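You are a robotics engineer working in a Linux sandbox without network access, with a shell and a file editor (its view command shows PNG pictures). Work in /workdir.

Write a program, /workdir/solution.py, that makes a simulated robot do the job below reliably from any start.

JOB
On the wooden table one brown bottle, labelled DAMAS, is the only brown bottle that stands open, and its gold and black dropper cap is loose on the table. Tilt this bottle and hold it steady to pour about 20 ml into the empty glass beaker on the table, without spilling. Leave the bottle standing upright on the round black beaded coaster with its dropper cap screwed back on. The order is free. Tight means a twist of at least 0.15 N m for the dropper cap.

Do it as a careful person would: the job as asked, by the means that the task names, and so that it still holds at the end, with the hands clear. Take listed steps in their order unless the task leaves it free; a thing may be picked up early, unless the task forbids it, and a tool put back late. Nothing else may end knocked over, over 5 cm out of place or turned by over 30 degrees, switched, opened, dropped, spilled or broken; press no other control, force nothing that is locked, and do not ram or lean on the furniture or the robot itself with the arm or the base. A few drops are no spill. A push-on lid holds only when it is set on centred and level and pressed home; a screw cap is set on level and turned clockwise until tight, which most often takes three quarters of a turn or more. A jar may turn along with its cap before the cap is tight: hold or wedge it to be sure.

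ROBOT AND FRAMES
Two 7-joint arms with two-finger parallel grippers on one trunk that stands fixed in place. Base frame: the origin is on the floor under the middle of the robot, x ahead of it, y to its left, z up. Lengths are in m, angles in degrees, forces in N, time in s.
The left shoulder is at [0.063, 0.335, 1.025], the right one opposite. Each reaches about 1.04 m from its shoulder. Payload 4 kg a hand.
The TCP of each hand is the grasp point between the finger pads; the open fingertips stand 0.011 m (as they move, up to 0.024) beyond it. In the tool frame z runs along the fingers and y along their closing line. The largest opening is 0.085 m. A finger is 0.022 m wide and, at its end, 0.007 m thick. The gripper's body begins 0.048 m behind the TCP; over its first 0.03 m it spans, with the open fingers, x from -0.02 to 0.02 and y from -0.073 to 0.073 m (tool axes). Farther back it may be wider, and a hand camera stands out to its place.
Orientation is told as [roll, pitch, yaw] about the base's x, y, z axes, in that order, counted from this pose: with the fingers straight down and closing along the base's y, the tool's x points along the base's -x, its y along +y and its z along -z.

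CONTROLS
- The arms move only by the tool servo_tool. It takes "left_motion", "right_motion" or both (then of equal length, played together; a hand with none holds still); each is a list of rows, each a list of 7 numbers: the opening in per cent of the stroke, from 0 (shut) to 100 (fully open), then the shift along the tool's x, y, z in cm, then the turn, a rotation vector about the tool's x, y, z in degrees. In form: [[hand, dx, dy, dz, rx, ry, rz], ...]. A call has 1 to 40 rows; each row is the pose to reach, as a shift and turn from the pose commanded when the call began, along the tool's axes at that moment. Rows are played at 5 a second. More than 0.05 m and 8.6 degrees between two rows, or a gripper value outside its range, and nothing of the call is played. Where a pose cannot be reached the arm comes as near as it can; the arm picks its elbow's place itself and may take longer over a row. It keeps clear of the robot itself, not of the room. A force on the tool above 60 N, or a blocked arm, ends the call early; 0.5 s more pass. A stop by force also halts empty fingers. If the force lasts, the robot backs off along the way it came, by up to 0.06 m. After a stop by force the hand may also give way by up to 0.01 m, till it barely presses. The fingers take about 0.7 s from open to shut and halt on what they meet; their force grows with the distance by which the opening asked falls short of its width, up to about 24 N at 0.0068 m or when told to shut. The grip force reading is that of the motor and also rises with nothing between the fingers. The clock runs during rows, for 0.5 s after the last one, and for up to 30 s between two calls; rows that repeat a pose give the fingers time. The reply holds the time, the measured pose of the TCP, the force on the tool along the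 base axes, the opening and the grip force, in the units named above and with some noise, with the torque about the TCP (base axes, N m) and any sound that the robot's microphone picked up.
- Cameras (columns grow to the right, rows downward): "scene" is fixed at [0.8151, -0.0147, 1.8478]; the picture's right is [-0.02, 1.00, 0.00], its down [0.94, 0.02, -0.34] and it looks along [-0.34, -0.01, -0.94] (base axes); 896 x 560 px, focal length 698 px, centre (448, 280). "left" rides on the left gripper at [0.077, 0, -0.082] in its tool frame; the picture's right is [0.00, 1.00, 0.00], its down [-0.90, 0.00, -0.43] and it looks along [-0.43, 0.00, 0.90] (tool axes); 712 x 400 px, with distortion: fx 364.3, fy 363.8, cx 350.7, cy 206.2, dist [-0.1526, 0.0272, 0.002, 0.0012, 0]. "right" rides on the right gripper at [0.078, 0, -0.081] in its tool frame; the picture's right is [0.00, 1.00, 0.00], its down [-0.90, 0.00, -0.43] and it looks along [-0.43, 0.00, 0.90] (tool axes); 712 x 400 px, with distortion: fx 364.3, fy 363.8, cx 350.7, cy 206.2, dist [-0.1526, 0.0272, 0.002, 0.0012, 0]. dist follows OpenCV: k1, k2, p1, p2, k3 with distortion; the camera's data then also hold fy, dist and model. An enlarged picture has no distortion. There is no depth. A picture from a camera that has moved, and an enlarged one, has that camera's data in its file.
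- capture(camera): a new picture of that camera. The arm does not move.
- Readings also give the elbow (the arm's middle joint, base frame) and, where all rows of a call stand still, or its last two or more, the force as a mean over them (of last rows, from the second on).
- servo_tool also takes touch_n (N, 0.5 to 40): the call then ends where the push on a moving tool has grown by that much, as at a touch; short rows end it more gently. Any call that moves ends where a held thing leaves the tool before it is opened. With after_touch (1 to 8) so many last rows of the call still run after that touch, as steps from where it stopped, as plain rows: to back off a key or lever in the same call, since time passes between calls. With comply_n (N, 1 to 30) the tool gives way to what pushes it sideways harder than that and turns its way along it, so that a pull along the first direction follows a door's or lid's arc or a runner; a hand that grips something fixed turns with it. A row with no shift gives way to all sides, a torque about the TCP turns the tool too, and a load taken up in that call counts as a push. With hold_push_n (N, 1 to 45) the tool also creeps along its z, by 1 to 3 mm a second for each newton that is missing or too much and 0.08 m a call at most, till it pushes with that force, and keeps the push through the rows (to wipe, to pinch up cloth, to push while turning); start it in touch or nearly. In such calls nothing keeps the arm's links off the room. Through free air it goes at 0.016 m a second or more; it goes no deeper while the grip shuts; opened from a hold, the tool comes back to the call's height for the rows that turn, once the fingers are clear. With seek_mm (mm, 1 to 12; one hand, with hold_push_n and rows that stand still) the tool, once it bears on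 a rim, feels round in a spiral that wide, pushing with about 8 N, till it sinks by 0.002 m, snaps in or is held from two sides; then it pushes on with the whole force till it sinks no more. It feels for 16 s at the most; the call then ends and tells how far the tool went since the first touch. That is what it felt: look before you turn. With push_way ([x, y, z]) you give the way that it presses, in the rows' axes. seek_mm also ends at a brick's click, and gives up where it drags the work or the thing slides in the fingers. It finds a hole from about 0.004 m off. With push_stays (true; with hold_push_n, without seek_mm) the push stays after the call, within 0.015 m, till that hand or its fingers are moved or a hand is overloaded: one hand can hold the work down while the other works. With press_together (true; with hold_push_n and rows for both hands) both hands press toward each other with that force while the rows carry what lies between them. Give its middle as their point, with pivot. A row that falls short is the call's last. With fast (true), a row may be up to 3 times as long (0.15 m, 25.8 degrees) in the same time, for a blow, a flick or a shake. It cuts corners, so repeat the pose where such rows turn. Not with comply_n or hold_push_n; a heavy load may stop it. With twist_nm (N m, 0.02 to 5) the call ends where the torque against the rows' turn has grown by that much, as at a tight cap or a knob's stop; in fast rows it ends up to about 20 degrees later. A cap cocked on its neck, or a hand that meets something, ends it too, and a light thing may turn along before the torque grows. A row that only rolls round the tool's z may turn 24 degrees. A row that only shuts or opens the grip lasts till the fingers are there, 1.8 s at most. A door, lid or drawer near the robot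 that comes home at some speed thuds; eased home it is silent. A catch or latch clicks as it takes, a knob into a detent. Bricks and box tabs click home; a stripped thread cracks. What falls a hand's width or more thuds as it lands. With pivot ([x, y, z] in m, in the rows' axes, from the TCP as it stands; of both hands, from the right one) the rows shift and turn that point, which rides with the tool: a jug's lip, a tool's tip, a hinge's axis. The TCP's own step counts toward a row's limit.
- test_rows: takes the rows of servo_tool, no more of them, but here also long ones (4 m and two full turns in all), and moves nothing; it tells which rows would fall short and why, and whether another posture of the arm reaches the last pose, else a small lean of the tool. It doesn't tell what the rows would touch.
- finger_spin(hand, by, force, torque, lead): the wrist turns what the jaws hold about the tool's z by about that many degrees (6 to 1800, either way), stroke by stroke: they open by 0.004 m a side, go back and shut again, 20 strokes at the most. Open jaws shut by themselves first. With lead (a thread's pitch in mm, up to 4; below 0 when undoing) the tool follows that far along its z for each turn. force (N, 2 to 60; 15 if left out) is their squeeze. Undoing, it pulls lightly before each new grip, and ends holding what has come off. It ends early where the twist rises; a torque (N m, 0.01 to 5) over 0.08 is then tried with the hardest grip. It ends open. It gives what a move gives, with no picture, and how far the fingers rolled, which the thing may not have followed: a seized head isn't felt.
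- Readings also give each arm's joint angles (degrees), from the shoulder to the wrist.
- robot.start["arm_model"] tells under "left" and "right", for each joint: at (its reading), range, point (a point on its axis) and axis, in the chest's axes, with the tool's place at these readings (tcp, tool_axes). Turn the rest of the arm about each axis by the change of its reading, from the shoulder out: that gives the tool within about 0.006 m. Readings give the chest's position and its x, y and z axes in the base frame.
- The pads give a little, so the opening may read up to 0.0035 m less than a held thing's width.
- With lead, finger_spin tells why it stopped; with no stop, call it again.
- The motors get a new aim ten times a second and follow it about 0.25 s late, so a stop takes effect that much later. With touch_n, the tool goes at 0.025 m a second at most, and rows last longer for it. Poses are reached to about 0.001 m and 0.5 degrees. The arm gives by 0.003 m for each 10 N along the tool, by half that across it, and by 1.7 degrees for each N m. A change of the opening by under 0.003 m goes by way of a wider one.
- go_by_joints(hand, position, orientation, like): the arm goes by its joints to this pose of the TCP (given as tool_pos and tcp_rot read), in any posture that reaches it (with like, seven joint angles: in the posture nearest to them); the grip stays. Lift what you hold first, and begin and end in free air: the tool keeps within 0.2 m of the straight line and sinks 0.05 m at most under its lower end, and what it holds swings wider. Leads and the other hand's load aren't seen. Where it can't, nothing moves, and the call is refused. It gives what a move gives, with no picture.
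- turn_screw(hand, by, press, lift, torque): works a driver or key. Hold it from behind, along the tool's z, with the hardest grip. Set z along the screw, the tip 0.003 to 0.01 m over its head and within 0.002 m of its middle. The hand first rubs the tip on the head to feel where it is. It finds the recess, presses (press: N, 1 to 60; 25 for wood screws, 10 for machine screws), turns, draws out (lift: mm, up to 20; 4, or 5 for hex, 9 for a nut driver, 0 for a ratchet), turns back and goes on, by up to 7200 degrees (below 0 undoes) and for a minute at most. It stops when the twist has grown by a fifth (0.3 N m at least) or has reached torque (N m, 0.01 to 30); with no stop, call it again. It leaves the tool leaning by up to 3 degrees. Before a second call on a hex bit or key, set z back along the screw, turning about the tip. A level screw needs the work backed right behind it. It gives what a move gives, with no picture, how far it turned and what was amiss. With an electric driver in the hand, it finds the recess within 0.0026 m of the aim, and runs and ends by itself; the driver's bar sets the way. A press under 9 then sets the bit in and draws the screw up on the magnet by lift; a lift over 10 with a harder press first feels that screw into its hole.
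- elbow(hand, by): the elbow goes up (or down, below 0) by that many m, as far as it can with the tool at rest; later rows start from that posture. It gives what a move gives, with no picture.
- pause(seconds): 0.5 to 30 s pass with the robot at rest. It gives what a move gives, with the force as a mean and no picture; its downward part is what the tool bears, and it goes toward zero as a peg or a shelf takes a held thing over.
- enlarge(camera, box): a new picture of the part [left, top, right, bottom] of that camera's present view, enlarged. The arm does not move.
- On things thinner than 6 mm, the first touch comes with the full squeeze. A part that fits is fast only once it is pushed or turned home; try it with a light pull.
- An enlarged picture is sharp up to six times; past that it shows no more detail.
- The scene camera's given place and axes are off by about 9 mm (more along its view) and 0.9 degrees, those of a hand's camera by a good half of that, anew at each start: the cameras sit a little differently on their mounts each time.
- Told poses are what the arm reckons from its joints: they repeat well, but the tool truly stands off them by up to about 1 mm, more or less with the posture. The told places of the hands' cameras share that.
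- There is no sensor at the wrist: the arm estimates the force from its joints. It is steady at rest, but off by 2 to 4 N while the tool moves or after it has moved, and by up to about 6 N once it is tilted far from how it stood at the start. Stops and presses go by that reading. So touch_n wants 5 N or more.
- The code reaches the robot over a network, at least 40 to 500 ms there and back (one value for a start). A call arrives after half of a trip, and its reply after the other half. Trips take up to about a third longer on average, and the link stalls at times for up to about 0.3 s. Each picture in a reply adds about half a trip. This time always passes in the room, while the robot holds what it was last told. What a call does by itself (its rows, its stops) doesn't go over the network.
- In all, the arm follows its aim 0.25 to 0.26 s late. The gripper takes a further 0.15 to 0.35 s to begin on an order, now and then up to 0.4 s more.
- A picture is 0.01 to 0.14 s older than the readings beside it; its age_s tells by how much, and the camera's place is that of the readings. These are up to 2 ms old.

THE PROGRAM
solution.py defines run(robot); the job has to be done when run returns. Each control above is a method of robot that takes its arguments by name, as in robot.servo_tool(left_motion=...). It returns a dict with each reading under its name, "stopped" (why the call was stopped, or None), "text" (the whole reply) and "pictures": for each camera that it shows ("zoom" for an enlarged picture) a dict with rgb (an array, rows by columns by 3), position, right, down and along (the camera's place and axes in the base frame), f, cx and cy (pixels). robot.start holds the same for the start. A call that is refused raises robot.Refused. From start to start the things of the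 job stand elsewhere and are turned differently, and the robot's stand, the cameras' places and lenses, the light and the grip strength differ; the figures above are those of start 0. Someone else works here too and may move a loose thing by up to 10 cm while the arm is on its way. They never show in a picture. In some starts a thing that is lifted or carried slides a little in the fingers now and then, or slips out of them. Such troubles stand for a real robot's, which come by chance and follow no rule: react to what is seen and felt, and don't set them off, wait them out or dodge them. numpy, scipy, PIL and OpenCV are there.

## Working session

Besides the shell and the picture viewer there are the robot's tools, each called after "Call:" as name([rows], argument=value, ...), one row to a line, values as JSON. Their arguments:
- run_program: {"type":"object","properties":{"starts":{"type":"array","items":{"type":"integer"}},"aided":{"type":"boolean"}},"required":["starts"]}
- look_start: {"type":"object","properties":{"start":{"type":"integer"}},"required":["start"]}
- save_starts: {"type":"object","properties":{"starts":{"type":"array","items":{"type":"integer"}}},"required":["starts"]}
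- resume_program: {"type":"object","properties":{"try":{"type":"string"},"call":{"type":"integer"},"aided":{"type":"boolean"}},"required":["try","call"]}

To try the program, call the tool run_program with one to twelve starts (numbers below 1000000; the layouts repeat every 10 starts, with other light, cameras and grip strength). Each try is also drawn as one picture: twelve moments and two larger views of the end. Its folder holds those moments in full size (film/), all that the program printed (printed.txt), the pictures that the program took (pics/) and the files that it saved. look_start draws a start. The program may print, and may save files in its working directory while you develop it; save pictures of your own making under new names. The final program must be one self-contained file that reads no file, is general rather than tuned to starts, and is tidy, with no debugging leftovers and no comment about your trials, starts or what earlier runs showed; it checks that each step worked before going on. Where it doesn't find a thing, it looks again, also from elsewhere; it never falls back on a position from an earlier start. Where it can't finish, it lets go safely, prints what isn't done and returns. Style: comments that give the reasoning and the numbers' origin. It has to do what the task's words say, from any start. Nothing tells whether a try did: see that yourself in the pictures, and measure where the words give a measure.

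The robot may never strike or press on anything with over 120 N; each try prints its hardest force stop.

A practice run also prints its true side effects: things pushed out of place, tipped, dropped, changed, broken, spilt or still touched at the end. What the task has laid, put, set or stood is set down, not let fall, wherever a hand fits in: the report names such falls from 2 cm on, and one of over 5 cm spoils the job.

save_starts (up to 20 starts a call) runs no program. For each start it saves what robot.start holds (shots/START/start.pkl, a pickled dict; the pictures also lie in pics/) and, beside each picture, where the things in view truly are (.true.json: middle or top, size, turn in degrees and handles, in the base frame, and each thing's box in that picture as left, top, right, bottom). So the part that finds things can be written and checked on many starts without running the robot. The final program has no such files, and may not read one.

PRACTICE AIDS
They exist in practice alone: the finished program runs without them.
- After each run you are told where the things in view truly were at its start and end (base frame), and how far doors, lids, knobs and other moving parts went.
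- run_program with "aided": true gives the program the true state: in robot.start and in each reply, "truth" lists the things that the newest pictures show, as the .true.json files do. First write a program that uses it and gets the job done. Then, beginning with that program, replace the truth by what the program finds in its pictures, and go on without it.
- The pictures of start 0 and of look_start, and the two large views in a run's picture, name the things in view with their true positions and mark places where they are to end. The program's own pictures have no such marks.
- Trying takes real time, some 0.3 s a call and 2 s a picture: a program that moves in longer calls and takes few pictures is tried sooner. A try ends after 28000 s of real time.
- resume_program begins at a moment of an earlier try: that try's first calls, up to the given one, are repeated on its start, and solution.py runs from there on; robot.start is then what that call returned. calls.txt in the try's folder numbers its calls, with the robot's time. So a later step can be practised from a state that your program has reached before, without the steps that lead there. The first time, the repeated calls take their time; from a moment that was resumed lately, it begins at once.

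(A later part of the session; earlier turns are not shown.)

```bash
cd /workdir; cat dev/src/40_overhead.py dev/src/50_hand.py
```

```text
class Overhead:
    """The scene picture redrawn as a plan of all that the arms can reach, 1 mm to a pixel."""

    CORNER = np.array([0.40, -0.60])
    SIZE = (600, 1200)

    def __init__(self, view, table):
        self.view, self.table = view, table
        plan, seen = self.plan(0.0)
        # The wood is warmer in colour than the floor under any light; the chairs are warmer still.
        warmth = cv2.GaussianBlur(plan[..., 0] - plan[..., 2], (0, 0), 3)
        lit = seen & (plan.mean(-1) > np.median(plan.mean(-1)[seen]) - 0.5)
        floor, wood = np.percentile(warmth[lit], [10, 75])
        for _ in range(5):
            warm = warmth > (floor + wood) / 2
            floor, wood = np.median(warmth[lit & ~warm]), np.median(warmth[lit & warm])
        bare = (lit & (np.abs(warmth - wood) < 0.55 * (wood - floor))).astype(np.uint8)
        bare = cv2.morphologyEx(bare, cv2.MORPH_OPEN, np.ones((9, 9), np.uint8))
        _, patches, stats, _ = cv2.connectedComponentsWithStats(bare)
        self.bare = (patches == 1 + stats[1:, cv2.CC_STAT_AREA].argmax()).astype(np.uint8)
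        self.top = cv2.fillConvexPoly(np.zeros_like(bare), cv2.convexHull(cv2.findNonZero(self.bare)), 1)
        self.wood = np.median(plan[self.bare > 0], axis=0)

    def place(self, row, column, height=0.0):
        return np.stack(np.broadcast_arrays(self.CORNER[0] + row / 1000, self.CORNER[1] + column / 1000,
                                            self.table + height), -1)

    def plan(self, height):
        """Log colours on the level plane this far above the table, and where it is in view."""
        pixels = self.view.pixels(self.place(*np.indices(self.SIZE), height))
        return np.log(self.view.sample(pixels) + 8), self.view.shows(pixels)

    @staticmethod
    def ring(inner, outer):
        reach = int(outer) + 1
        radius = np.hypot(*np.mgrid[-reach:reach + 1, -reach:reach + 1])
        return ((radius >= inner) & (radius <= outer)).astype(np.uint8)

    def around(self, image, inner, outer):
        """Mean over a ring (radii in mm) about each pixel."""
        ring = self.ring(inner, outer)
        return cv2.filter2D(image, -1, ring / ring.sum())

    def find(self, name, hands):
        """The pose of a thing on the table and how well it matches (about 1 at best).

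        hands are points on the robot: its black grippers must not pass for a dark thing.
        """
        height = {"bottle": SHOULDER_HEIGHT, "capped bottle": SHOULDER_HEIGHT, "beaker": BEAKER_HEIGHT,
                  "coaster": COASTER_FLOOR, "cap": COLLAR_RADIUS}[name]
        plan, seen = self.plan(height)
        tone = (plan - self.wood).astype(np.float32)
        grey = tone.mean(-1)
        dark = np.clip(-grey / 0.4 - 0.75, 0, 1)
        # The collar is gold with pale streaks.
        gold = np.clip((tone[..., 1] - tone[..., 2]) / 0.12 - 0.5, 0, 1)
        gold = cv2.morphologyEx(gold, cv2.MORPH_CLOSE, np.ones((11, 11), np.uint8))
        if name == "coaster":
            score = self.around(dark, 0, 55) - self.around(dark, 67, 77)
        elif name in ("bottle", "capped bottle"):
            glass = dark if name == "bottle" else np.maximum(dark, gold)
            score = self.around(glass, 0, 21) - self.around(glass, 28, 36)
        elif name == "cap":
            # The bulb is a dark blob 20 mm from the collar's middle.
            bulb = self.around(dark, 0, 7) - self.around(dark, 11, 17)
            score = np.minimum(self.around(gold, 0, 15) - self.around(gold, 20, 28),
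                               cv2.dilate(bulb, self.ring(17, 23)))
        else:
            # From above the glass shows only by its rim, a dark line 2 mm wide.
            line = cv2.morphologyEx(cv2.GaussianBlur(grey, (0, 0), 0.7), cv2.MORPH_BLACKHAT,
                                    np.ones((7, 7), np.uint8))
            line = np.clip(line / 0.25, 0, 1)
            score = (self.around(line, 24.5, 26.5) - self.around(line, 29, 33) / 2
                     - self.around(line, 18, 22) / 2 - self.around(dark, 0, 20))
        eye, free = self.view.camera.at, self.top.copy()
        rays = hands[hands[:, 2] < eye[2] - 0.02] - eye
        cast = eye + rays * (self.table + height - eye[2]) / rays[:, 2:]
        for row, column in np.round((cast[:, :2] - self.CORNER) * 1000).astype(int):
            free[max(row, 0):max(row + 1, 0), max(column, 0):max(column + 1, 0)] = 0
        allowed = seen & (cv2.erode(free, self.ring(0, 12)) > 0)
        row, column = np.unravel_index(np.where(allowed, score, -1).argmax(), self.SIZE)
        pose, match = Pose(self.place(row, column)), score[row, column]
        if name == "cap":
            heading = max(range(0, 360, 3), key=lambda heading: cv2.getRectSubPix(
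                bulb, (1, 1), tuple(([row, column] + 20 * bearing(heading)[:2])[::-1]))[0, 0])
            pose = Pose(pose.at + COLLAR_RADIUS * Z, turn(Z, heading) @ turn(Y, 90))
        return pose, float(match) if allowed[row, column] else 0.0

    def open_places(self, margin):
        """Places on the table, 10 mm apart, with nothing but bare wood within margin."""
        room = cv2.distanceTransform(np.pad(self.bare, 1), cv2.DIST_L2, 5)[1:-1, 1:-1]
        rows, columns = np.nonzero(room[::10, ::10] > 1000 * margin)
        return self.place(10 * rows, 10 * columns)


# ---------------------------------------------------------------- hands

class Unfinished(Exception):
    """A step of the job can't be completed."""


class Slipped(Exception):
    """What a hand holds has slid too far in its fingers, or has left them."""

    def __init__(self, hand):
        super().__init__(f"the {hand.holds} has slipped in the {hand.name} hand")
        self.hand = hand


def box(x, y, z):
    """Points about 12 mm apart on the faces of a box, from its limits in mm."""
    ticks = [np.linspace(low, high, int(high - low) // 12 + 2) for low, high in (x, y, z)]
    points = np.stack(np.meshgrid(*ticks), -1).reshape(-1, 3)
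    return points[np.isin(points[:, 0], x) | np.isin(points[:, 1], y) | np.isin(points[:, 2], z)] / 1000


# The hand's motor block, camera and wrist in its tool frame.
BODY = np.vstack([box((-55, 55), (-20, 20), (-115, -75)), box((55, 95), (-45, 45), (-110, -78)),
                  box((-42, 75), (-45, 45), (-310, -115))])
WRIST = 0.31                # from the TCP back to the wrist's joints
STRETCH = (0.243, 0.735)    # least and greatest distance from shoulder to wrist, by the arm's model
STROKE = 0.085
UPENDED = np.diag([-1.0, 1.0, -1.0])    # the tool's axes at a roll, pitch and yaw of 0
# Metres and degrees to a row; servo_tool takes up to 0.05 and 8.6.
BRISK, CAREFUL, SLOW = (0.04, 7.0), (0.025, 5.0), (0.012, 3.0)


def route(start, stops, pace):
    """One pose to a row from start through the stops, easing in and out."""
    poses = [start, *stops]
    marks = np.cumsum([0] + [max(np.linalg.norm(b.at - a.at) / pace[0], a.degrees_to(b) / pace[1], 1e-6)
                             for a, b in zip(poses, poses[1:])])
    count = int(np.ceil(marks[-1])) + 2
    speed = np.minimum(np.minimum(np.arange(count) + 1, count - np.arange(count)), 3)
    path = []
    for mark in marks[-1] * np.cumsum(speed) / speed.sum():
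        leg = min(np.searchsorted(marks, mark), len(stops)) - 1
        path.append(poses[leg].toward(poses[leg + 1], (mark - marks[leg]) / (marks[leg + 1] - marks[leg])))
    return path


class Hand:
    """One arm with its gripper and camera. Both hands share the dict of latest readings."""

    def __init__(self, robot, name, readings):
        self.robot, self.name, self.readings = robot, name, readings
        self.side = 1 if name == "left" else -1     # the arms are mirror images
        self.shoulder = np.array([0.063, 0.335 * self.side, 1.025])
        self.opening = 100.0
        self.mount = None                    # the camera's pose in the tool frame
        self.holds, self.load = None, None   # the held thing's name and its pose in the tool frame
        self.first_load, self.grip_width = None, 0.0    # how that was when the fingers shut

    def call(self, control, **arguments):
        reply = getattr(self.robot, control)(**arguments)
        self.readings.update(reply)
        return reply

    def reading(self, what):
        return self.readings[f"{self.name}_{what}"]

    @property
    def pose(self):
        axes = Rotation.from_euler("xyz", self.reading("tcp_rot"), degrees=True).as_matrix()
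        return Pose(self.reading("tool_pos"), axes @ UPENDED)

    def slack(self, pose):
        """How far the wrist is from the nearer end of its reach at this pose."""
        stretch = np.linalg.norm(pose.backed(WRIST).at - self.shoulder)
        return min(stretch - STRETCH[0], STRETCH[1] - stretch)

    def bulk(self, emptied=False):
        """Points on the hand and on what it holds, or on the wide open hand, in the tool frame."""
        half = 500 * (STROKE if emptied else self.reading("width"))
        side = np.vstack([box((-11, 11), (half, half + 16), (-30, 24)),
                          box((-20, 20), (0, 56 + 0.4 * half), (-90, -30))])
        load = [self.load.carry(cloud[::4]) for cloud, _ in SHAPES.get(self.holds, []) if not emptied]
        return np.vstack([BODY, side, side * [1, -1, 1], *load])

    def play(self, rows, **options):
        """Plays rows of (shift in cm, turn in degrees); returns why they were stopped, if so."""
        rows = [[self.opening, *map(float, row)] for row in rows]
        stopped = self.call("servo_tool", **{f"{self.name}_motion": rows}, **options)["stopped"]
        if stopped and self.holds:
            # If the stop was for a lost load, the fingers need a moment to shut on nothing.
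            self.call("pause", seconds=0.5)
        self.feel()
        return stopped

    def feel(self):
        """Raises Slipped, once, when the fingers have shut further than their load allows."""
        if self.holds and self.reading("width") < self.grip_width - 0.005:
            self.grip_width = 0.0
            raise Slipped(self)

    def follow(self, path, **options):
        # 22 rows at the briskest pace turn less than 180 degrees, where rotation vectors wrap.
        for first in range(0, len(path), 22):
            back = self.pose.inverse()
            steps = [back @ pose for pose in path[first:first + 22]]
            stopped = self.play([[*100 * step.at, *Rotation.from_matrix(step.axes).as_rotvec(degrees=True)]
                                 for step in steps], **options)
            if stopped:
                return stopped
        return None

    def go(self, *stops, pace=BRISK, rest=1):
        """Moves through the stops, and rests there for some rows so that the arm has settled."""
        for _ in range(2):
            stopped = self.follow(route(self.pose, stops, pace) + [stops[-1]] * rest)
            if np.linalg.norm(self.pose.at - stops[-1].at) < 0.004 and self.pose.degrees_to(stops[-1]) < 2:
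                return
            if stopped:
                break
            stops = stops[-1:]
        raise Unfinished(f"the {self.name} hand can't get to {stops[-1].at.round(3)} ({stopped})")

    def change_posture(self, pose, joints):
        """Goes to a pose in free air, in the posture nearest to these joint angles."""
        angles = Rotation.from_matrix(pose.axes @ UPENDED).as_euler("xyz", degrees=True)
        try:
            self.call("go_by_joints", hand=self.name, position=pose.at.tolist(),
                      orientation=angles.tolist(), like=joints)
        except self.robot.Refused:
            self.roll_for(pose.axes)
        self.go(pose)

    def press_down(self, depth):
        """Sinks by up to depth, 10 mm a second; true if it met something on the way."""
        start = self.pose
        # 6 N is just above the error of the force estimate while the arm moves.
        return bool(self.follow([start + -sunk * Z for sunk in np.arange(0.002, depth + 0.001, 0.002)],
                                touch_n=6))

    def twist_to(self, axes):
        """The roll that leaves only a swing to these axes, the way that the last joint allows."""
        *_, z, w = Rotation.from_matrix(self.pose.axes.T @ axes).as_quat()
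        joint = self.side * self.reading("joint angles")[6]
        return (joint + 2 * np.degrees(np.arctan2(z, w)) + 180) % 360 - 180 - joint

    def roll_for(self, axes):
        degrees = self.twist_to(axes)
        calls = int(abs(degrees) // 170) + 1
        for _ in range(calls if abs(degrees) > 20 else 0):
            ticks = np.linspace(0, degrees / calls, int(abs(degrees) / calls // 22) + 2)
            self.play([[0, 0, 0, 0, 0, tick] for tick in (*ticks[1:], ticks[-1])])

    def open_to(self, width):
        self.opening, self.holds = 100 * width / STROKE, None
        self.play([[0] * 6])

    def grasp(self, name, pose):
        """Shuts on a thing at this pose; true if the fingers stop at its width."""
        self.open_to(0)
        # The opening reads up to 3.5 mm short, since the pads give.
        if not -0.007 < self.reading("width") - 2 * POSTS[name][0] < 0.003:
            return False
        load = self.pose.inverse() @ pose
        self.first_load = self.load = Pose(load.at * [1, 0, 1], load.axes)    # the fingers centre it
        self.holds, self.grip_width = name, self.reading("width")
        return True

    def view(self):
        return View(self.call("capture", camera=self.name)["pictures"][self.name], self.pose @ self.mount)

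    def close_up(self, view, points):
        """An enlarged picture of the part of view that holds these points."""
        pixels = view.pixels(points)
        limits = np.clip([pixels.min(axis=0) - 8, pixels.max(axis=0) + 8], 0, view.size).astype(int)
        reply = self.call("enlarge", camera=self.name, box=limits.ravel().tolist())
        return View(reply["pictures"]["zoom"], view.camera)

    def calibrate(self, picture):
        """Finds how the camera really sits from where the open fingers show in its picture."""
        view, tool = View(picture), self.pose
        right, down, along = view.camera.axes.T
        seen, _ = search(view, PADS, tool, grid(0.012, 0.0015, right, down, 2 * along), 3)
        seen, support = refine(view, PADS, seen, view.camera.axes.T, view.camera.axes.T, (6, 5, 4, 3, 2, 2))
        found = support.mean() > 0.4
        self.mount = (seen if found else tool).inverse() @ view.camera
        return found
```

```bash
cd /workdir; cat dev/src/60_bench.py dev/src/70_gauge.py
```

```text
# ---------------------------------------------------------------- the table

TRIES = 4
# The least match in a plan that counts as found.
LEAST_MATCH = {"bottle": 0.55, "capped bottle": 0.5, "beaker": 0.3, "coaster": 0.6, "cap": 0.45}


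def points_of(name, pose):
    return pose.carry(np.vstack([cloud for cloud, _ in SHAPES[name]]))


def best_fit(fits, least):
    """Of fits from ever wider searches the nearest, unless a wider one is clearly better.

    None if less than the share least of its outline lies on edges.
    """
    best, share = None, -1
    for pose, support in fits:
        if support.mean() > share + 0.05:
            best, share = pose, support.mean()
    return best if share > least else None


class Bench:
    """The two hands, what is known of the table, and the ways to look and move over it."""

    def __init__(self, robot):
        self.robot = robot
        readings = dict(robot.start)
        self.left, self.right = Hand(robot, "left", readings), Hand(robot, "right", readings)
        self.table = 0.94           # a first guess; the first close look at the bottle measures it
        self.scene_error = None     # what that same look adds to the scene camera's places
        self.things = {}

    def hand_points(self):
        return np.vstack([hand.pose.carry(hand.bulk()) for hand in (self.left, self.right)])

    def look_down(self, y):
        """A plan of the table from the left hand, high before it, whose camera then looks down."""
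        left = self.left
        goal = Pose([0.50, y, self.table + 0.32], attitude(-25, 48))
        self.travel(left, goal @ Pose(axes=turn(Z, -left.twist_to(goal.axes))))
        left.change_posture(goal, [-65, 45, -134, 88, 58, 85, -28])
        return Overhead(left.view(), self.table)

    def note(self, plan, names, error=0.0):
        """Takes the places of these things from a plan; returns those that it doesn't show."""
        missing = []
        for name in names:
            pose, match = plan.find(name, self.hand_points())
            if match > LEAST_MATCH[name]:
                self.things[name] = pose + error
            else:
                missing.append(name)
        return missing

    def survey(self, *names):
        """Finds things from above: with the scene camera, and else with the left hand's."""
        picture = self.robot.capture(camera="scene")["pictures"]["scene"]
        error = np.zeros(3) if self.scene_error is None else self.scene_error
        names = self.note(Overhead(View(picture), self.table), names, error)
        for y in (0.28, 0.1):
            if names and not self.left.holds:
                names = self.note(self.look_down(y), names)
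        if names:
            raise Unfinished(f"can't find the {' and the '.join(names)}")

    def sight(self, hand, name, sharp=False):
        """Measures a thing on the table with a hand's camera; false if it isn't seen.

        With sharp, an enlarged picture settles the last millimetre.
        """
        view, shape = hand.view(), SHAPES[name]
        swing = 16 if name == "cap" else 0
        # First within the scene camera's error, then as far as someone may have moved it.
        pose = best_fit([fit(view, shape, self.things[name], reach, (X, Y), Z, swing)
                         for reach in (0.01, 0.035, 0.12)], 0.32)
        if pose is None:
            return False
        if sharp:
            view = hand.close_up(view, points_of(name, pose))
            pose, _ = refine(view, shape, pose, (X, Y), [Z] if swing else [])
        if self.scene_error is None:
            pose, _ = refine(view, shape, pose, (X, Y, Z), reaches=(6, 5, 4, 3, 2, 2))
            self.scene_error = (pose.at - self.things[name].at) * [1, 1, 0]
            shift = self.scene_error + (pose.at[2] - self.table) * Z
            self.things = {other: place + shift for other, place in self.things.items()}
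            self.table = pose.at[2]
        self.things[name] = pose
        return True

    def check_load(self, hand, sharp=False):
        """Measures how the held thing sits in the fingers; false if it isn't seen there."""
        view, tool, shape = hand.view(), hand.pose, SHAPES[hand.holds]
        x, y, z = tool.axes.T
        # Between two flat pads it can only shift along them or swing about the closing line.
        pose = best_fit([fit(view, shape, tool @ hand.load, reach, (x, z), y, swing, loose=True)
                         for reach, swing in ((0.003, 0), (0.03, 0), (0.02, 20))], 0.25)
        if pose is None:
            return False
        if sharp:
            view = hand.close_up(view, points_of(hand.holds, pose))
            pose, _ = refine(view, shape, pose, (x, y, z), (x, y, z))
        # A change within the fit's own scatter of 3 mm would only make the hand twitch.
        change = points_of(hand.holds, pose) - points_of(hand.holds, tool @ hand.load)
        if sharp or np.linalg.norm(change, axis=1).max() > 0.003:
            hand.load = tool.inverse() @ pose
        return True

    def inspect(self, hand, sharp=False):
        """Follows a small slide of the held thing, and raises Slipped for one that spoils the grip."""
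        hand.feel()
        if self.check_load(hand, sharp):
            slide = np.linalg.norm(hand.load.inverse().at - hand.first_load.inverse().at)
            if slide < 0.012 and angle_between(hand.load.axes[:, 2], hand.first_load.axes[:, 2]) < 10:
                return
        raise Slipped(hand)

    def clearance(self, hand, poses, spare=(), emptied=False):
        """The least gap between a hand with its load and the table or the things on it."""
        bulk = hand.bulk(emptied)
        points = np.vstack([pose.carry(bulk) for pose in poses])
        gap = points[:, 2].min() - self.table
        for name, pose in self.things.items():
            if name in (*spare, self.left.holds, self.right.holds):
                continue
            radius, top = POSTS[name]
            for along in (0.015, -0.015, -0.05, -0.085) if name == "cap" else (0,):
                side = np.linalg.norm(points[:, :2] - pose.carry(along * Z)[:2], axis=1) - radius
                gap = min(gap, np.maximum(side, points[:, 2] - pose.at[2] - top).min())
        return gap

    def travel(self, hand, goal, pace=BRISK):
        """Goes to a pose on the lowest way that keeps 20 mm from everything, or as much as its ends do."""
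        start = hand.pose
        need = min(0.02, self.clearance(hand, [start, goal]) - 0.002)
        for top in min(start.at[2], goal.at[2]) + np.arange(0, 0.25, 0.025):
            stops = [pose + max(top - pose.at[2], 0) * Z for pose in (start, goal)] + [goal]
            if self.clearance(hand, route(start, stops, CAREFUL)) > need:
                break
        hand.go(*stops, pace=pace)

    def choose(self, hand, ways, spare=()):
        """Of several ways (lists of poses), best liked first, the first with room and reach enough."""
        def merit(way):
            return min(self.clearance(hand, way, spare), *(hand.slack(pose) for pose in way), 0.018)

        return max(ways, key=lambda way: round(merit(way), 3))

    def close_in(self, hand, name, plan, sharp=False, pace=BRISK):
        """Takes a hand toward a thing and looks at it on the way, since it may be moved meanwhile.

        plan() gives the poses to look from and, last, the goal. Returns the goal as the last look
        has placed it.
        """
        for _ in range(TRIES):
            *stations, goal = [self.things[name].inverse() @ pose for pose in plan()]
            for station in stations:
                expected = self.things[name]
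                self.travel(hand, expected @ station, pace)
                if not self.sight(hand, name, sharp and station is stations[-1]):
                    hand.go(hand.pose.backed(0.05) + 0.05 * Z)
                    self.survey(name)
                    break
                if apart(expected.at, self.things[name].at) > (0.01 if station is stations[-1] else 0.04):
                    break
            else:
                return self.things[name] @ goal
        raise Unfinished(f"can't get a steady look at the {name}")


# ---------------------------------------------------------------- gauges

# The glass shows by thin dark lines: one up each wall and one round the foot (radii, height; m).
WALL_LINE, FOOT_LINE, FOOT_HEIGHT = 0.0231, 0.0235, 0.001
BORE, BEAKER_FLOOR = 0.0239, 0.0015     # inner radius by the spacing of the scale, and floor


def log_colours(view, points):
    return np.log(view.sample(view.pixels(points), 0.7) + 5)


def dark_line(profile, span):
    """How much darker each place of a profile is than those span entries to either side."""
    padded = np.pad(profile, span, mode="edge")
    return np.minimum(padded[:-2 * span], padded[2 * span:]) - profile


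def arc(radius, heading, spread):
    return radius * np.array([bearing(heading + angle) for angle in np.linspace(-spread, spread, 41)])


def locate_glass(view, guess):
    """The beaker's foot, from a close side view of it, up to 12 mm from a guess; or None."""
    eye = view.camera.at
    side = bearing(heading_of(guess - eye) + 90)
    across, heights = np.arange(-0.042, 0.042, 0.0001), np.arange(0.010, 0.036, 0.0005)
    # The median over the height keeps upright lines and drops wood grain and things behind.
    tone = log_colours(view, guess + np.outer(across, side) + heights[:, None, None] * Z).mean(-1)
    slope = np.median(np.gradient(tone, axis=1), axis=0)
    line = np.maximum(dark_line(np.cumsum(slope), 7), 0)
    busy = np.convolve(np.abs(slope), np.ones(11), "same")
    # The glass ends in an edge 2 mm outside each wall line, and beyond that the picture is calm.
    walls = [np.sqrt(line * np.roll(busy, 19 * way)) - np.roll(busy, 35 * way) for way in (1, -1)]
    scales = (across - across[:, None]) / (2 * WALL_LINE)
    pairs = np.where(np.abs(scales - 1) < 0.07, walls[0][:, None] + walls[1], -1)
    first, second = np.unravel_index(pairs.argmax(), pairs.shape)
    if min(walls[0][first], walls[1][second]) < 0.02:
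        return None
    # The walls' spacing gives the distance, and then the foot's line gives the height.
    foot = eye + (guess + (across[first] + across[second]) / 2 * side - eye) / scales[first, second]
    foot[2] = guess[2]
    lifts = np.arange(-0.006, 0.006, 0.0001)
    tone = log_colours(view, foot + arc(FOOT_LINE, heading_of(eye - foot), 60) + lifts[:, None, None] * Z)
    return foot + (lifts[dark_line(tone.mean(axis=(1, 2)), 7).argmax()] - FOOT_HEIGHT) * Z


class Level:
    """Reads the beaker's contents in close side views, against a view of it while it was empty."""

    HEIGHTS = np.arange(0.002, 0.028, 0.0001)

    def __init__(self):
        self.foot, self.wet = None, False
        self.dry_tint, self.background = 0.0, 0.0

    def aim(self, view, foot):
        if self.wet:
            # Liquid hides the line that gives the foot's height, so that height stays as it was.
            self.background *= apart(foot, self.foot) < 0.005
            self.foot = np.append(foot[:2], self.foot[2])
        else:
            self.foot = foot
            self.dry_tint = self.floor_tint(view)
            # Edges of things behind the glass are discounted; the floor's own stands for no liquid.
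            self.background = np.maximum(self.edges(view), 0) * (self.HEIGHTS > 0.0045)

    def floor_tint(self, view):
        """How blue the beaker's floor looks: a puddle is bluer than wood, a shadow only darker."""
        rings = np.array([arc(radius, 0, 180) for radius in np.arange(0.002, 0.018, 0.001)])
        colours = log_colours(view, self.foot + 0.003 * Z + rings)
        return (colours[..., 2] - colours[..., 0]).mean()

    def edges(self, view):
        """How much each height looks like the near and the far edge of a surface.

        The near edge is dark above and light below, the far edge bluer below than above. The
        clips keep the printed scale and drops on the wall from outvoting a whole arc.
        """
        facing, lifts = heading_of(view.camera.at - self.foot), self.HEIGHTS[:, None, None] * Z
        front, back = (log_colours(view, self.foot + arc(BORE, heading, 50) + lifts)
                       for heading in (facing, facing + 180))
        grey, blue = front.mean(-1), cv2.blur(back[..., 2] - back[..., 0], (1, 13))
        return np.array([np.pad(np.clip(grey[:-6] - grey[6:], -0.3, 0.3).mean(axis=1), 3),
                         np.pad(np.clip(blue[:-20] - blue[20:], -0.15, 0.15).mean(axis=1), 10, mode="edge")])

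    def read(self, view):
        """Millilitres, and whether they are at rest; only then is the near edge crisp."""
        near, far = self.edges(view) - self.background
        best = np.where(far > 0.025, near + 1.5 * far, 0).argmax()
        calm = min(near[best], 2 * far[best]) > 0.15
        millilitres = 1e6 * np.pi * BORE ** 2 * (self.HEIGHTS[best] - BEAKER_FLOOR)
        # The first drops turn the floor 3 % bluer; the bare floor itself reads up to 3 ml.
        self.wet = self.wet or self.floor_tint(view) > self.dry_tint + 0.025 or (calm and millilitres > 5)
        return (float(millilitres), calm) if self.wet else (0.0, True)


def tube_offset(view, bottle):
    """How far the cap's tube stands off the middle of the neck, across this view; zero if unseen.

    In the dark mouth the tube shows as a pale band 6.6 mm wide, whatever lies behind the bottle.
    """
    bottle, _ = refine(view, [NECK, SHOULDER], bottle, (X, Y, Z))
    mouth = bottle.carry(BOTTLE_HEIGHT * Z)
    ahead = bearing(heading_of(mouth - view.camera.at))
    side, across = np.cross(Z, ahead), np.arange(-0.008, 0.008, 0.0001)
    points = mouth + np.outer(across, side) + np.linspace(-0.003, 0.003, 13)[:, None, None] * ahead
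    tone = np.median(log_colours(view, points).mean(-1), axis=0)
    rise = tone[8:] - tone[:-8]
    band = np.minimum(rise[:-66], -rise[66:])
    return across[4 + 33 + band.argmax()] * side * (band.max() > 0.2)


def collar_height(view, bottle):
    """Height over the bottle's foot of a cap that sits on its neck; infinite if none is seen."""
    bottle, _ = refine(view, [SHOULDER, LABEL], bottle, (X, Y, Z))
    ahead = bearing(heading_of(bottle.at - view.camera.at))
    cap, support = fit(view, [BULB, FLANGE, COLLAR], bottle @ Pose(TIGHT * Z), 0.012,
                       (np.cross(Z, ahead), Z), ahead, 8)
    return (bottle.inverse() @ cap).at[2] if support.mean() > 0.35 else np.inf
```

```bash
cd /workdir; cat dev/src/80_job.py
```

```text
# ---------------------------------------------------------------- the job

WANTED_ML = 20.0
ENOUGH_ML = 18.6    # the smallest step of the tilt adds about 2 ml, and drops cling to the glass
# Near level, a degree of tilt frees a wedge 41 mm wide and 100 mm long, 75 mm from the lip.
ML_PER_DEGREE = 5.5
DRY_TILT = 68       # the liquid stands well below the shoulder, so nothing flows yet
# The hands' headings at the bottle while it is capped, square to each other.
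CAPPING, STEADYING = -35, 55
TUBE_CLEAR = BOTTLE_HEIGHT + TUBE_LENGTH + 0.02     # a height of the collar with the tube over the neck


class Moved(Exception):
    """The beaker isn't where it was."""


def about(liked, spread):
    """Headings up to spread from the liked one, nearest first."""
    return sorted(range(liked - spread, liked + spread + 1, 10), key=lambda heading: abs(heading - liked))


class Job(Bench):
    """The right hand handles the bottle; the left one watches the pour and handles the cap."""

    def __init__(self, robot):
        super().__init__(robot)
        self.bottle = "bottle"      # its name among the shapes, which changes once it is capped
        self.grip_heading = 0       # the right hand's heading when it last took the bottle
        self.watch = None           # the left camera's view of the beaker
        self.level = Level()
        self.tilt, self.poured = float(DRY_TILT), 0.0
        self.cap_on_neck = False

    def prepare(self):
        left, right = self.left, self.right
        for hand in (left, right):
            if hand.reading("width") < STROKE - 0.001 or not hand.calibrate(
                    self.robot.start["pictures"][hand.name]):
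                hand.open_to(STROKE)
                hand.calibrate(hand.call("capture", camera=hand.name)["pictures"][hand.name])
        self.survey("bottle", "beaker", "coaster", "cap")
        # The wrist must bend the other way to hold the hand level, which takes a move by joints.
        rest = self.resting_pose()
        right.roll_for(rest.axes)
        right.go(Pose(rest.at + [-0.08, 0, 0.04], attitude(30, 55)))
        right.change_posture(rest, [0, 5, 0, 127, 48, -34, -35])
        left.roll_for(attitude(-55, 45, 180))

    def resting_pose(self):
        """Where the right hand waits: above all things, and out of the left hand's way."""
        return Pose([0.58, -0.16, self.table + 0.22], attitude(30, 15))

    def look_again(self, *names):
        """Takes both hands out of the scene camera's way and finds these things anew."""
        self.look_down(0.28)
        self.right.go(self.right.pose + 0.04 * Z, pace=CAREFUL)
        self.travel(self.right, self.resting_pose(), CAREFUL)
        self.survey(*names)

    # ------------------------------------------------------------ the bottle

    def take_bottle(self, liked, low=False):
        """Grips the bottle from the side.

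        Tipped by 15 degrees the hand's motor block passes over the coaster. The low grip is for
        capping: it keeps the hand's camera under the other hand's knuckles.
        """
        right, name = self.right, self.bottle
        height, pitch, short = (0.062, 6, 0.004) if low else (0.067, 15, 0.0)

        def plan():
            goals = [Pose(self.things[name].at + height * Z, attitude(heading, pitch)).backed(short)
                     for heading in about(liked, 10 if low else 40)]
            return self.choose(right, [[goal.backed(0.13) + 0.02 * Z, goal.backed(0.065), goal]
                                       for goal in goals], spare=[name])

        for _ in range(TRIES):
            right.open_to(STROKE)
            right.go(self.close_in(right, name, plan), pace=SLOW)
            if right.grasp(name, self.things[name]) and self.check_load(right):
                self.grip_heading, right.first_load = heading_of(right.pose.axes[:, 2]), right.load
                return
            self.release_bottle()
        raise Unfinished("can't get hold of the bottle")

    def release_bottle(self):
        right = self.right
        if right.holds:
            self.things[self.bottle] = Pose((right.pose @ right.load).at)
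        right.open_to(STROKE)
        right.go(right.pose.backed(0.07), pace=CAREFUL)

    def bottle_at(self, foot, heading):
        """The right hand's pose that has the bottle upright with its foot there."""
        inside = self.right.load.inverse()
        return Pose(foot, turn(Z, heading - heading_of(inside.axes[:, 2]))) @ inside

    def bottle_height(self):
        """Of its foot, in the right hand, over the table."""
        return (self.right.pose @ self.right.load).at[2] - self.table

    def lift_bottle(self):
        """Has the bottle in the right hand, higher than the coaster, and makes sure of the grip."""
        right = self.right
        if not right.holds:
            self.take_bottle(30)
        if self.bottle_height() < 0.03:
            right.go(right.pose + 0.04 * Z, pace=SLOW)
        self.inspect(right)

    def lower_bottle(self, foot, heading, hover=0.025):
        """Brings the bottle over a place and sinks it by touch; true if it is borne at that height."""
        self.travel(self.right, self.bottle_at(foot + hover * Z, heading), CAREFUL)
        self.check_load(self.right)
        self.right.go(self.bottle_at(foot + hover * Z, heading), pace=SLOW)
        # The coaster's floor is 10 mm over the table and 11 mm under its rim.
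        return self.right.press_down(hover + 0.015) and abs(self.table + self.bottle_height() - foot[2]) < 0.006

    # ------------------------------------------------------------ pouring

    def pouring_pose(self, heading, tilt):
        """The bottle leans to the hand's left, with its lip 8 mm short of the beaker's middle.

        Level, the lip is 25 mm over the rim and the bottle's belly 10 mm. While the bottle is
        steeper, the lip stays higher and farther back, or the lower finger would meet the glass.
        """
        spout, steep = bearing(heading + 90), np.cos(np.radians(tilt))
        lip = (self.things["beaker"].at - (0.008 + 0.1 * max(steep - 0.3, 0)) * spout
               + (BEAKER_HEIGHT + 0.025 + BOTTLE_HEIGHT * max(steep - 0.15, 0)) * Z)
        upright = self.bottle_at(-BOTTLE_HEIGHT * Z - NECK_RADIUS * spout, heading)
        return Pose(lip, turn(bearing(heading), -tilt)) @ upright

    def pouring_way(self):
        """From upright beside the beaker, and higher than its rim, to level over it."""
        beaker = self.things["beaker"].at
        ways = [[self.bottle_at(beaker - 0.085 * bearing(heading + 90) + 0.085 * Z, heading),
                 *(self.pouring_pose(heading, tilt) for tilt in (45, 65, 90))] for heading in about(0, 40)]
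        return self.choose(self.right, ways, spare=["beaker"])

    def watching_pose(self, heading):
        """The left camera, under its hand, faces the bottle's mouth and looks 20 degrees down."""
        ways = []
        for side in about(heading - 55, 20):
            axes = attitude(side, 45, 180)
            eye = self.things["beaker"].at - 0.27 * bearing(side) + 0.11 * Z
            ways.append([Pose(eye - axes @ self.left.mount.at, axes)])
        return self.choose(self.left, ways)[0]

    def beaker_picture(self, leeway):
        """A close-up of the beaker's lower half and the place of its foot, unless it has gone."""
        beaker = self.things["beaker"]
        view = self.left.close_up(self.watch, beaker.carry(lathe((-2, 30), (30, 30))))
        foot = locate_glass(view, beaker.at)
        if foot is None or apart(foot, beaker.at) > leeway:
            raise Moved
        return view, foot

    def sight_beaker(self):
        self.watch = self.left.view()
        for leeway in (0.025, 0.005):
            view, foot = self.beaker_picture(leeway)
            self.things["beaker"] = Pose([*foot[:2], self.table])
        self.level.aim(view, foot)

    def read_level(self):
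        """Waits up to 15 s for the liquid to come to rest, since its waves read too high."""
        levels = []
        for _ in range(6):
            level, calm = self.level.read(self.beaker_picture(0.006)[0])
            if calm:
                return level
            levels.append(level)
            self.left.call("pause", seconds=2.5)
        return float(np.median(levels[-3:]))

    def fill(self, heading):
        """Tilts the bottle by small steps and holds it steady after each, till the beaker has enough."""
        right = self.right
        right.go(*(self.pouring_pose(heading, tilt) for tilt in (45, 57, DRY_TILT)), pace=CAREFUL)
        # After a break it goes on a little short of where it was.
        tilt = max(self.tilt - 1, DRY_TILT)
        while tilt < 115:
            self.inspect(right)
            self.poured = self.read_level()
            if self.poured > ENOUGH_ML:
                return
            # A step aims at two thirds of what is missing, for the flow comes in gushes. While the
            # bottle is steep its surface is short and a degree gives less, so steps may be longer.
            step = np.clip(0.67 * (WANTED_ML - self.poured) / ML_PER_DEGREE, 0.3, 1.1)
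            tilt += step * (1 + 0.25 * max(82 - tilt, 0))
            self.tilt = max(self.tilt, float(tilt))
            right.go(self.pouring_pose(heading, tilt), pace=(0.005, 0.8), rest=6)
        raise Unfinished("the bottle has run dry")

    def pour(self):
        left, right = self.left, self.right
        self.lift_bottle()
        for _ in range(TRIES):
            waiting = self.pouring_way()[0]
            heading = round(heading_of(waiting.axes[:, 2]))
            right.go(right.pose + max(0.085 - self.bottle_height(), 0) * Z, pace=CAREFUL, rest=0)
            self.travel(right, waiting, CAREFUL)
            left.roll_for(attitude(heading - 55, 45, 180))
            self.travel(left, self.watching_pose(heading))
            try:
                self.sight_beaker()
                self.inspect(right)
                try:
                    self.fill(heading)
                finally:
                    right.go(*(self.pouring_pose(heading, tilt) for tilt in (DRY_TILT, 57, 45)), waiting,
                             pace=CAREFUL)
                self.poured = self.read_level()
                if self.poured > ENOUGH_ML - 1:
                    print(f"The beaker holds about {self.poured:.0f} ml.")
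                    return
            except Moved:
                self.look_again("beaker")
        raise Unfinished(f"the pour doesn't get past {self.poured:.0f} ml")

    # ------------------------------------------------------------ capping

    def capping_place(self, plan):
        """Bare table where both hands have room, and the left one reaches the cap from above."""
        cap = self.things["cap"]
        places = plan.open_places(BOTTLE_RADIUS + 0.018)
        # The left hand's knuckles need 0.11 m to either side of the lying cap.
        places = places[np.abs((places - cap.at) @ np.cross(cap.axes[:, 2], Z)) > 0.11]
        for place in sorted(places, key=lambda place: apart(place, [0.57, 0.25]))[:400]:
            above = Pose(place + 0.16 * Z, attitude(CAPPING, 90))
            steady = Pose(place + 0.075 * Z, attitude(STEADYING, 6))
            if self.left.slack(above) > 0.02 and self.clearance(
                    self.right, [steady.backed(0.1), steady], emptied=True) > 0.004:
                return place
        raise Unfinished("no room on the table to cap the bottle")

    def park_bottle(self):
        right = self.right
        self.lift_bottle()
        for _ in range(TRIES):
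            plan = self.look_down(0.28)
            self.note(plan, ["cap", "coaster"])
            if self.lower_bottle(self.capping_place(plan), STEADYING):
                self.release_bottle()
                if not self.sight(right, "bottle"):
                    raise Unfinished("the bottle isn't standing where it was set")
                self.travel(right, self.resting_pose())
                return
            right.go(right.pose + 0.04 * Z, pace=SLOW)
            self.travel(right, self.resting_pose(), CAREFUL)
        raise Unfinished("can't stand the bottle on the table")

    def take_cap(self):
        """Grips the collar from the bulb's side, 50 degrees below level, 7 mm from the fingertips.

        Rolled over, that grip holds the tube upright in full view of the hand's camera.
        """
        left = self.left

        def plan():
            cap = self.things["cap"]
            goal = Pose(cap.at, attitude(heading_of(-cap.axes[:, 2]), 50)).backed(0.0165)
            return [goal.backed(0.11), goal.backed(0.045), goal]

        for _ in range(TRIES):
            left.open_to(0.06)
            left.roll_for(plan()[0].axes)
            left.go(self.close_in(left, "cap", plan, sharp=True), pace=SLOW)
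            if left.grasp("cap", self.things["cap"]):
                left.go(left.pose + 0.03 * Z, pace=SLOW)
                self.inspect(left)
                return
            left.open_to(0.06)
            left.go(left.pose.backed(0.07))
        raise Unfinished("can't get hold of the cap")

    def cap_at(self, height, back=0.0):
        """The left hand's pose that has the cap upright, its collar this far over the bottle's foot."""
        inside = self.left.load.inverse()
        collar = self.things["bottle"].at + height * Z - back * bearing(CAPPING)
        return Pose(collar, turn(Z, CAPPING - heading_of(inside.axes[:, 2]))) @ inside

    def centre_cap(self):
        """The collar finds the thread only within 2 mm; each camera is that sure only across its view."""
        left, right = self.left, self.right
        for _ in range(TRIES):
            offset = (tube_offset(right.view(), right.pose @ right.load)
                      + tube_offset(left.view(), self.things["bottle"]))
            if np.linalg.norm(offset) < 0.0007:
                return
            left.go(left.pose + -offset, pace=SLOW)

    def fit_cap(self):
        left = self.left
        if self.cap_on_neck:
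            return
        self.take_cap()
        self.travel(left, Pose(self.cap_at(TUBE_CLEAR + 0.01, 0.09).at, attitude(CAPPING, 40)), CAREFUL)
        left.roll_for(self.cap_at(TUBE_CLEAR).axes)
        left.go(self.cap_at(TUBE_CLEAR, 0.09), pace=CAREFUL)
        self.take_bottle(STEADYING, low=True)
        for _ in range(TRIES):
            self.inspect(left, sharp=True)
            self.sight(left, "bottle", sharp=True)
            left.go(self.cap_at(TUBE_CLEAR), self.cap_at(TUBE_CLEAR - 0.01), pace=CAREFUL)
            # 28 mm short of its seat the collar still leaves the mouth in view.
            if not left.follow(route(left.pose, [self.cap_at(SEATED + 0.028)], (0.005, 3)), touch_n=6):
                self.centre_cap()
                left.press_down(0.036)
                # On the neck's rim it would stand 12 mm higher.
                if (left.pose @ left.load).at[2] - self.table < SEATED + 0.005:
                    left.open_to(0.06)
                    self.cap_on_neck = True
                    del self.things["cap"]
                    return
            left.go(self.cap_at(TUBE_CLEAR), self.cap_at(TUBE_CLEAR, 0.09), pace=SLOW)
        raise Unfinished("the cap doesn't go onto the neck")

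    def screw_cap(self):
        """The right hand keeps the bottle from turning, and its camera sees whether the cap is home."""
        left, right = self.left, self.right
        # From above, the fingertips end level with the collar's lower edge, clear of the shoulder.
        collar = Pose(self.things["bottle"].at + (SEATED + 0.0135) * Z, attitude(CAPPING, 90, 110))
        self.travel(left, Pose(collar.at + 0.004 * Z, attitude(CAPPING, 72, 180)), CAREFUL)
        for _ in range(TRIES):
            left.go(collar + 0.004 * Z, collar, pace=CAREFUL)
            # Twice the twist that is asked for; the thread's pitch is 2.5 mm.
            spin = left.call("finger_spin", hand="left", by=900, force=24, torque=0.3, lead=2.5)
            left.open_to(STROKE)
            left.go(left.pose + 0.03 * Z, pace=CAREFUL)
            twisted = "twist" in (spin["stopped"] or "")
            if twisted and collar_height(right.view(), right.pose @ right.load) < TIGHT + 0.0017:
                self.bottle = right.holds = "capped bottle"
                self.things[self.bottle] = self.things.pop("bottle")
                return
            left.roll_for(collar.axes)
            if twisted:
                # Stiff but not home: it sits askew, and turning it back lets it find the thread.
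                left.go(collar, pace=CAREFUL)
                left.call("finger_spin", hand="left", by=-abs(spin["fingers rolled"]) - 90, force=24, lead=-2.5)
                left.open_to(STROKE)
                left.roll_for(collar.axes)
        raise Unfinished("the cap doesn't screw down")

    # ------------------------------------------------------------ the coaster

    def shelve_bottle(self):
        left, right = self.left, self.right
        self.note(self.look_down(0.12), ["coaster", "beaker"])
        for _ in range(TRIES):
            self.lift_bottle()
            expected = self.things["coaster"].at
            foot = expected + COASTER_FLOOR * Z
            ways = [[self.bottle_at(foot + 0.025 * Z, heading), self.bottle_at(foot, heading),
                     self.bottle_at(foot, heading).backed(0.07)] for heading in about(40, 40)]
            hover = self.choose(right, ways, spare=["coaster"])[0]
            self.travel(right, hover, CAREFUL)
            if not self.sight(left, "coaster"):
                self.look_again("coaster")
            elif apart(expected, self.things["coaster"].at) < 0.012 and self.lower_bottle(
                    self.things["coaster"].at + COASTER_FLOOR * Z, heading_of(hover.axes[:, 2])):
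                self.release_bottle()
                if not self.sight(right, self.bottle):
                    raise Unfinished("the bottle isn't standing where it was set")
                right.go(right.pose.backed(0.03) + 0.1 * Z)
                self.sight(left, "coaster")
                # The coaster's flat floor is 14 mm wider all round than the bottle.
                if apart(self.things["coaster"].at, self.things[self.bottle].at) < 0.014:
                    return
        raise Unfinished("can't stand the bottle in the middle of the coaster")

    # ------------------------------------------------------------ mishaps

    def put_bottle_back(self):
        """Sets it down where it last stood; from 60 mm up, since it may hang lower than is known."""
        foot = self.things[self.bottle].at
        if np.linalg.norm((self.right.pose @ self.right.load).at - foot) > 0.005:
            if np.linalg.norm(self.left.pose.at - foot) < 0.3:
                self.look_down(0.28)
            self.lower_bottle(foot, self.grip_heading, hover=0.06)
        self.release_bottle()

    def put_cap_back(self):
        """Lays it where it last lay, once the tube is out of the neck and the other hand away."""
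        left, right = self.left, self.right
        lying = self.things["cap"] @ left.load.inverse()
        if abs(left.twist_to(lying.axes)) > 90:
            left.go(left.pose + max(self.table + TUBE_CLEAR + 0.03 - left.pose.at[2], 0) * Z, pace=SLOW)
            left.go(left.pose + -0.05 * bearing(CAPPING), pace=CAREFUL)
            self.free_right_hand()
            left.roll_for(lying.axes)
        self.travel(left, lying + 0.04 * Z, CAREFUL)
        left.press_down(0.05)
        left.open_to(0.06)
        left.go(left.pose.backed(0.07), pace=CAREFUL)

    def free_right_hand(self):
        if self.right.holds:
            self.put_bottle_back()
            self.travel(self.right, self.resting_pose())

    def recover(self, hand):
        """After a slip: what is still in the fingers is put back, and what has fallen is looked for."""
        name, right = hand.holds, self.right
        # The narrowest part that the fingers could still hold is the tube, 6.6 mm wide.
        if hand.reading("width") > 0.003:
            return self.put_cap_back() if name == "cap" else self.put_bottle_back()
        hand.open_to(STROKE)
        hand.go(hand.pose.backed(0.07) + 0.02 * Z, pace=CAREFUL)
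        if name == "cap":
            if right.holds and collar_height(right.view(), right.pose @ right.load) < SEATED + 0.005:
                self.cap_on_neck = True
                del self.things["cap"]
                return
            self.free_right_hand()
        self.look_again(name)

    def persist(self, step):
        """Does a step, and begins it anew after a slip."""
        slip = None
        for _ in range(TRIES + 1):
            try:
                if slip:
                    self.recover(slip.hand)
                return step()
            except Slipped as error:
                print(f"Trying again, as {error}.")
                slip = error
        raise Unfinished(str(slip))

    def let_go(self):
        """Leaves both hands empty, without letting anything fall."""
        for hand, put_back in ((self.left, self.put_cap_back), (self.right, self.put_bottle_back)):
            if hand.holds:
                hand.grip_width = 0.0
                try:
                    put_back()
                except (Unfinished, self.robot.Refused):
                    hand.press_down(hand.pose.at[2] - self.table)
                    hand.open_to(STROKE)
```

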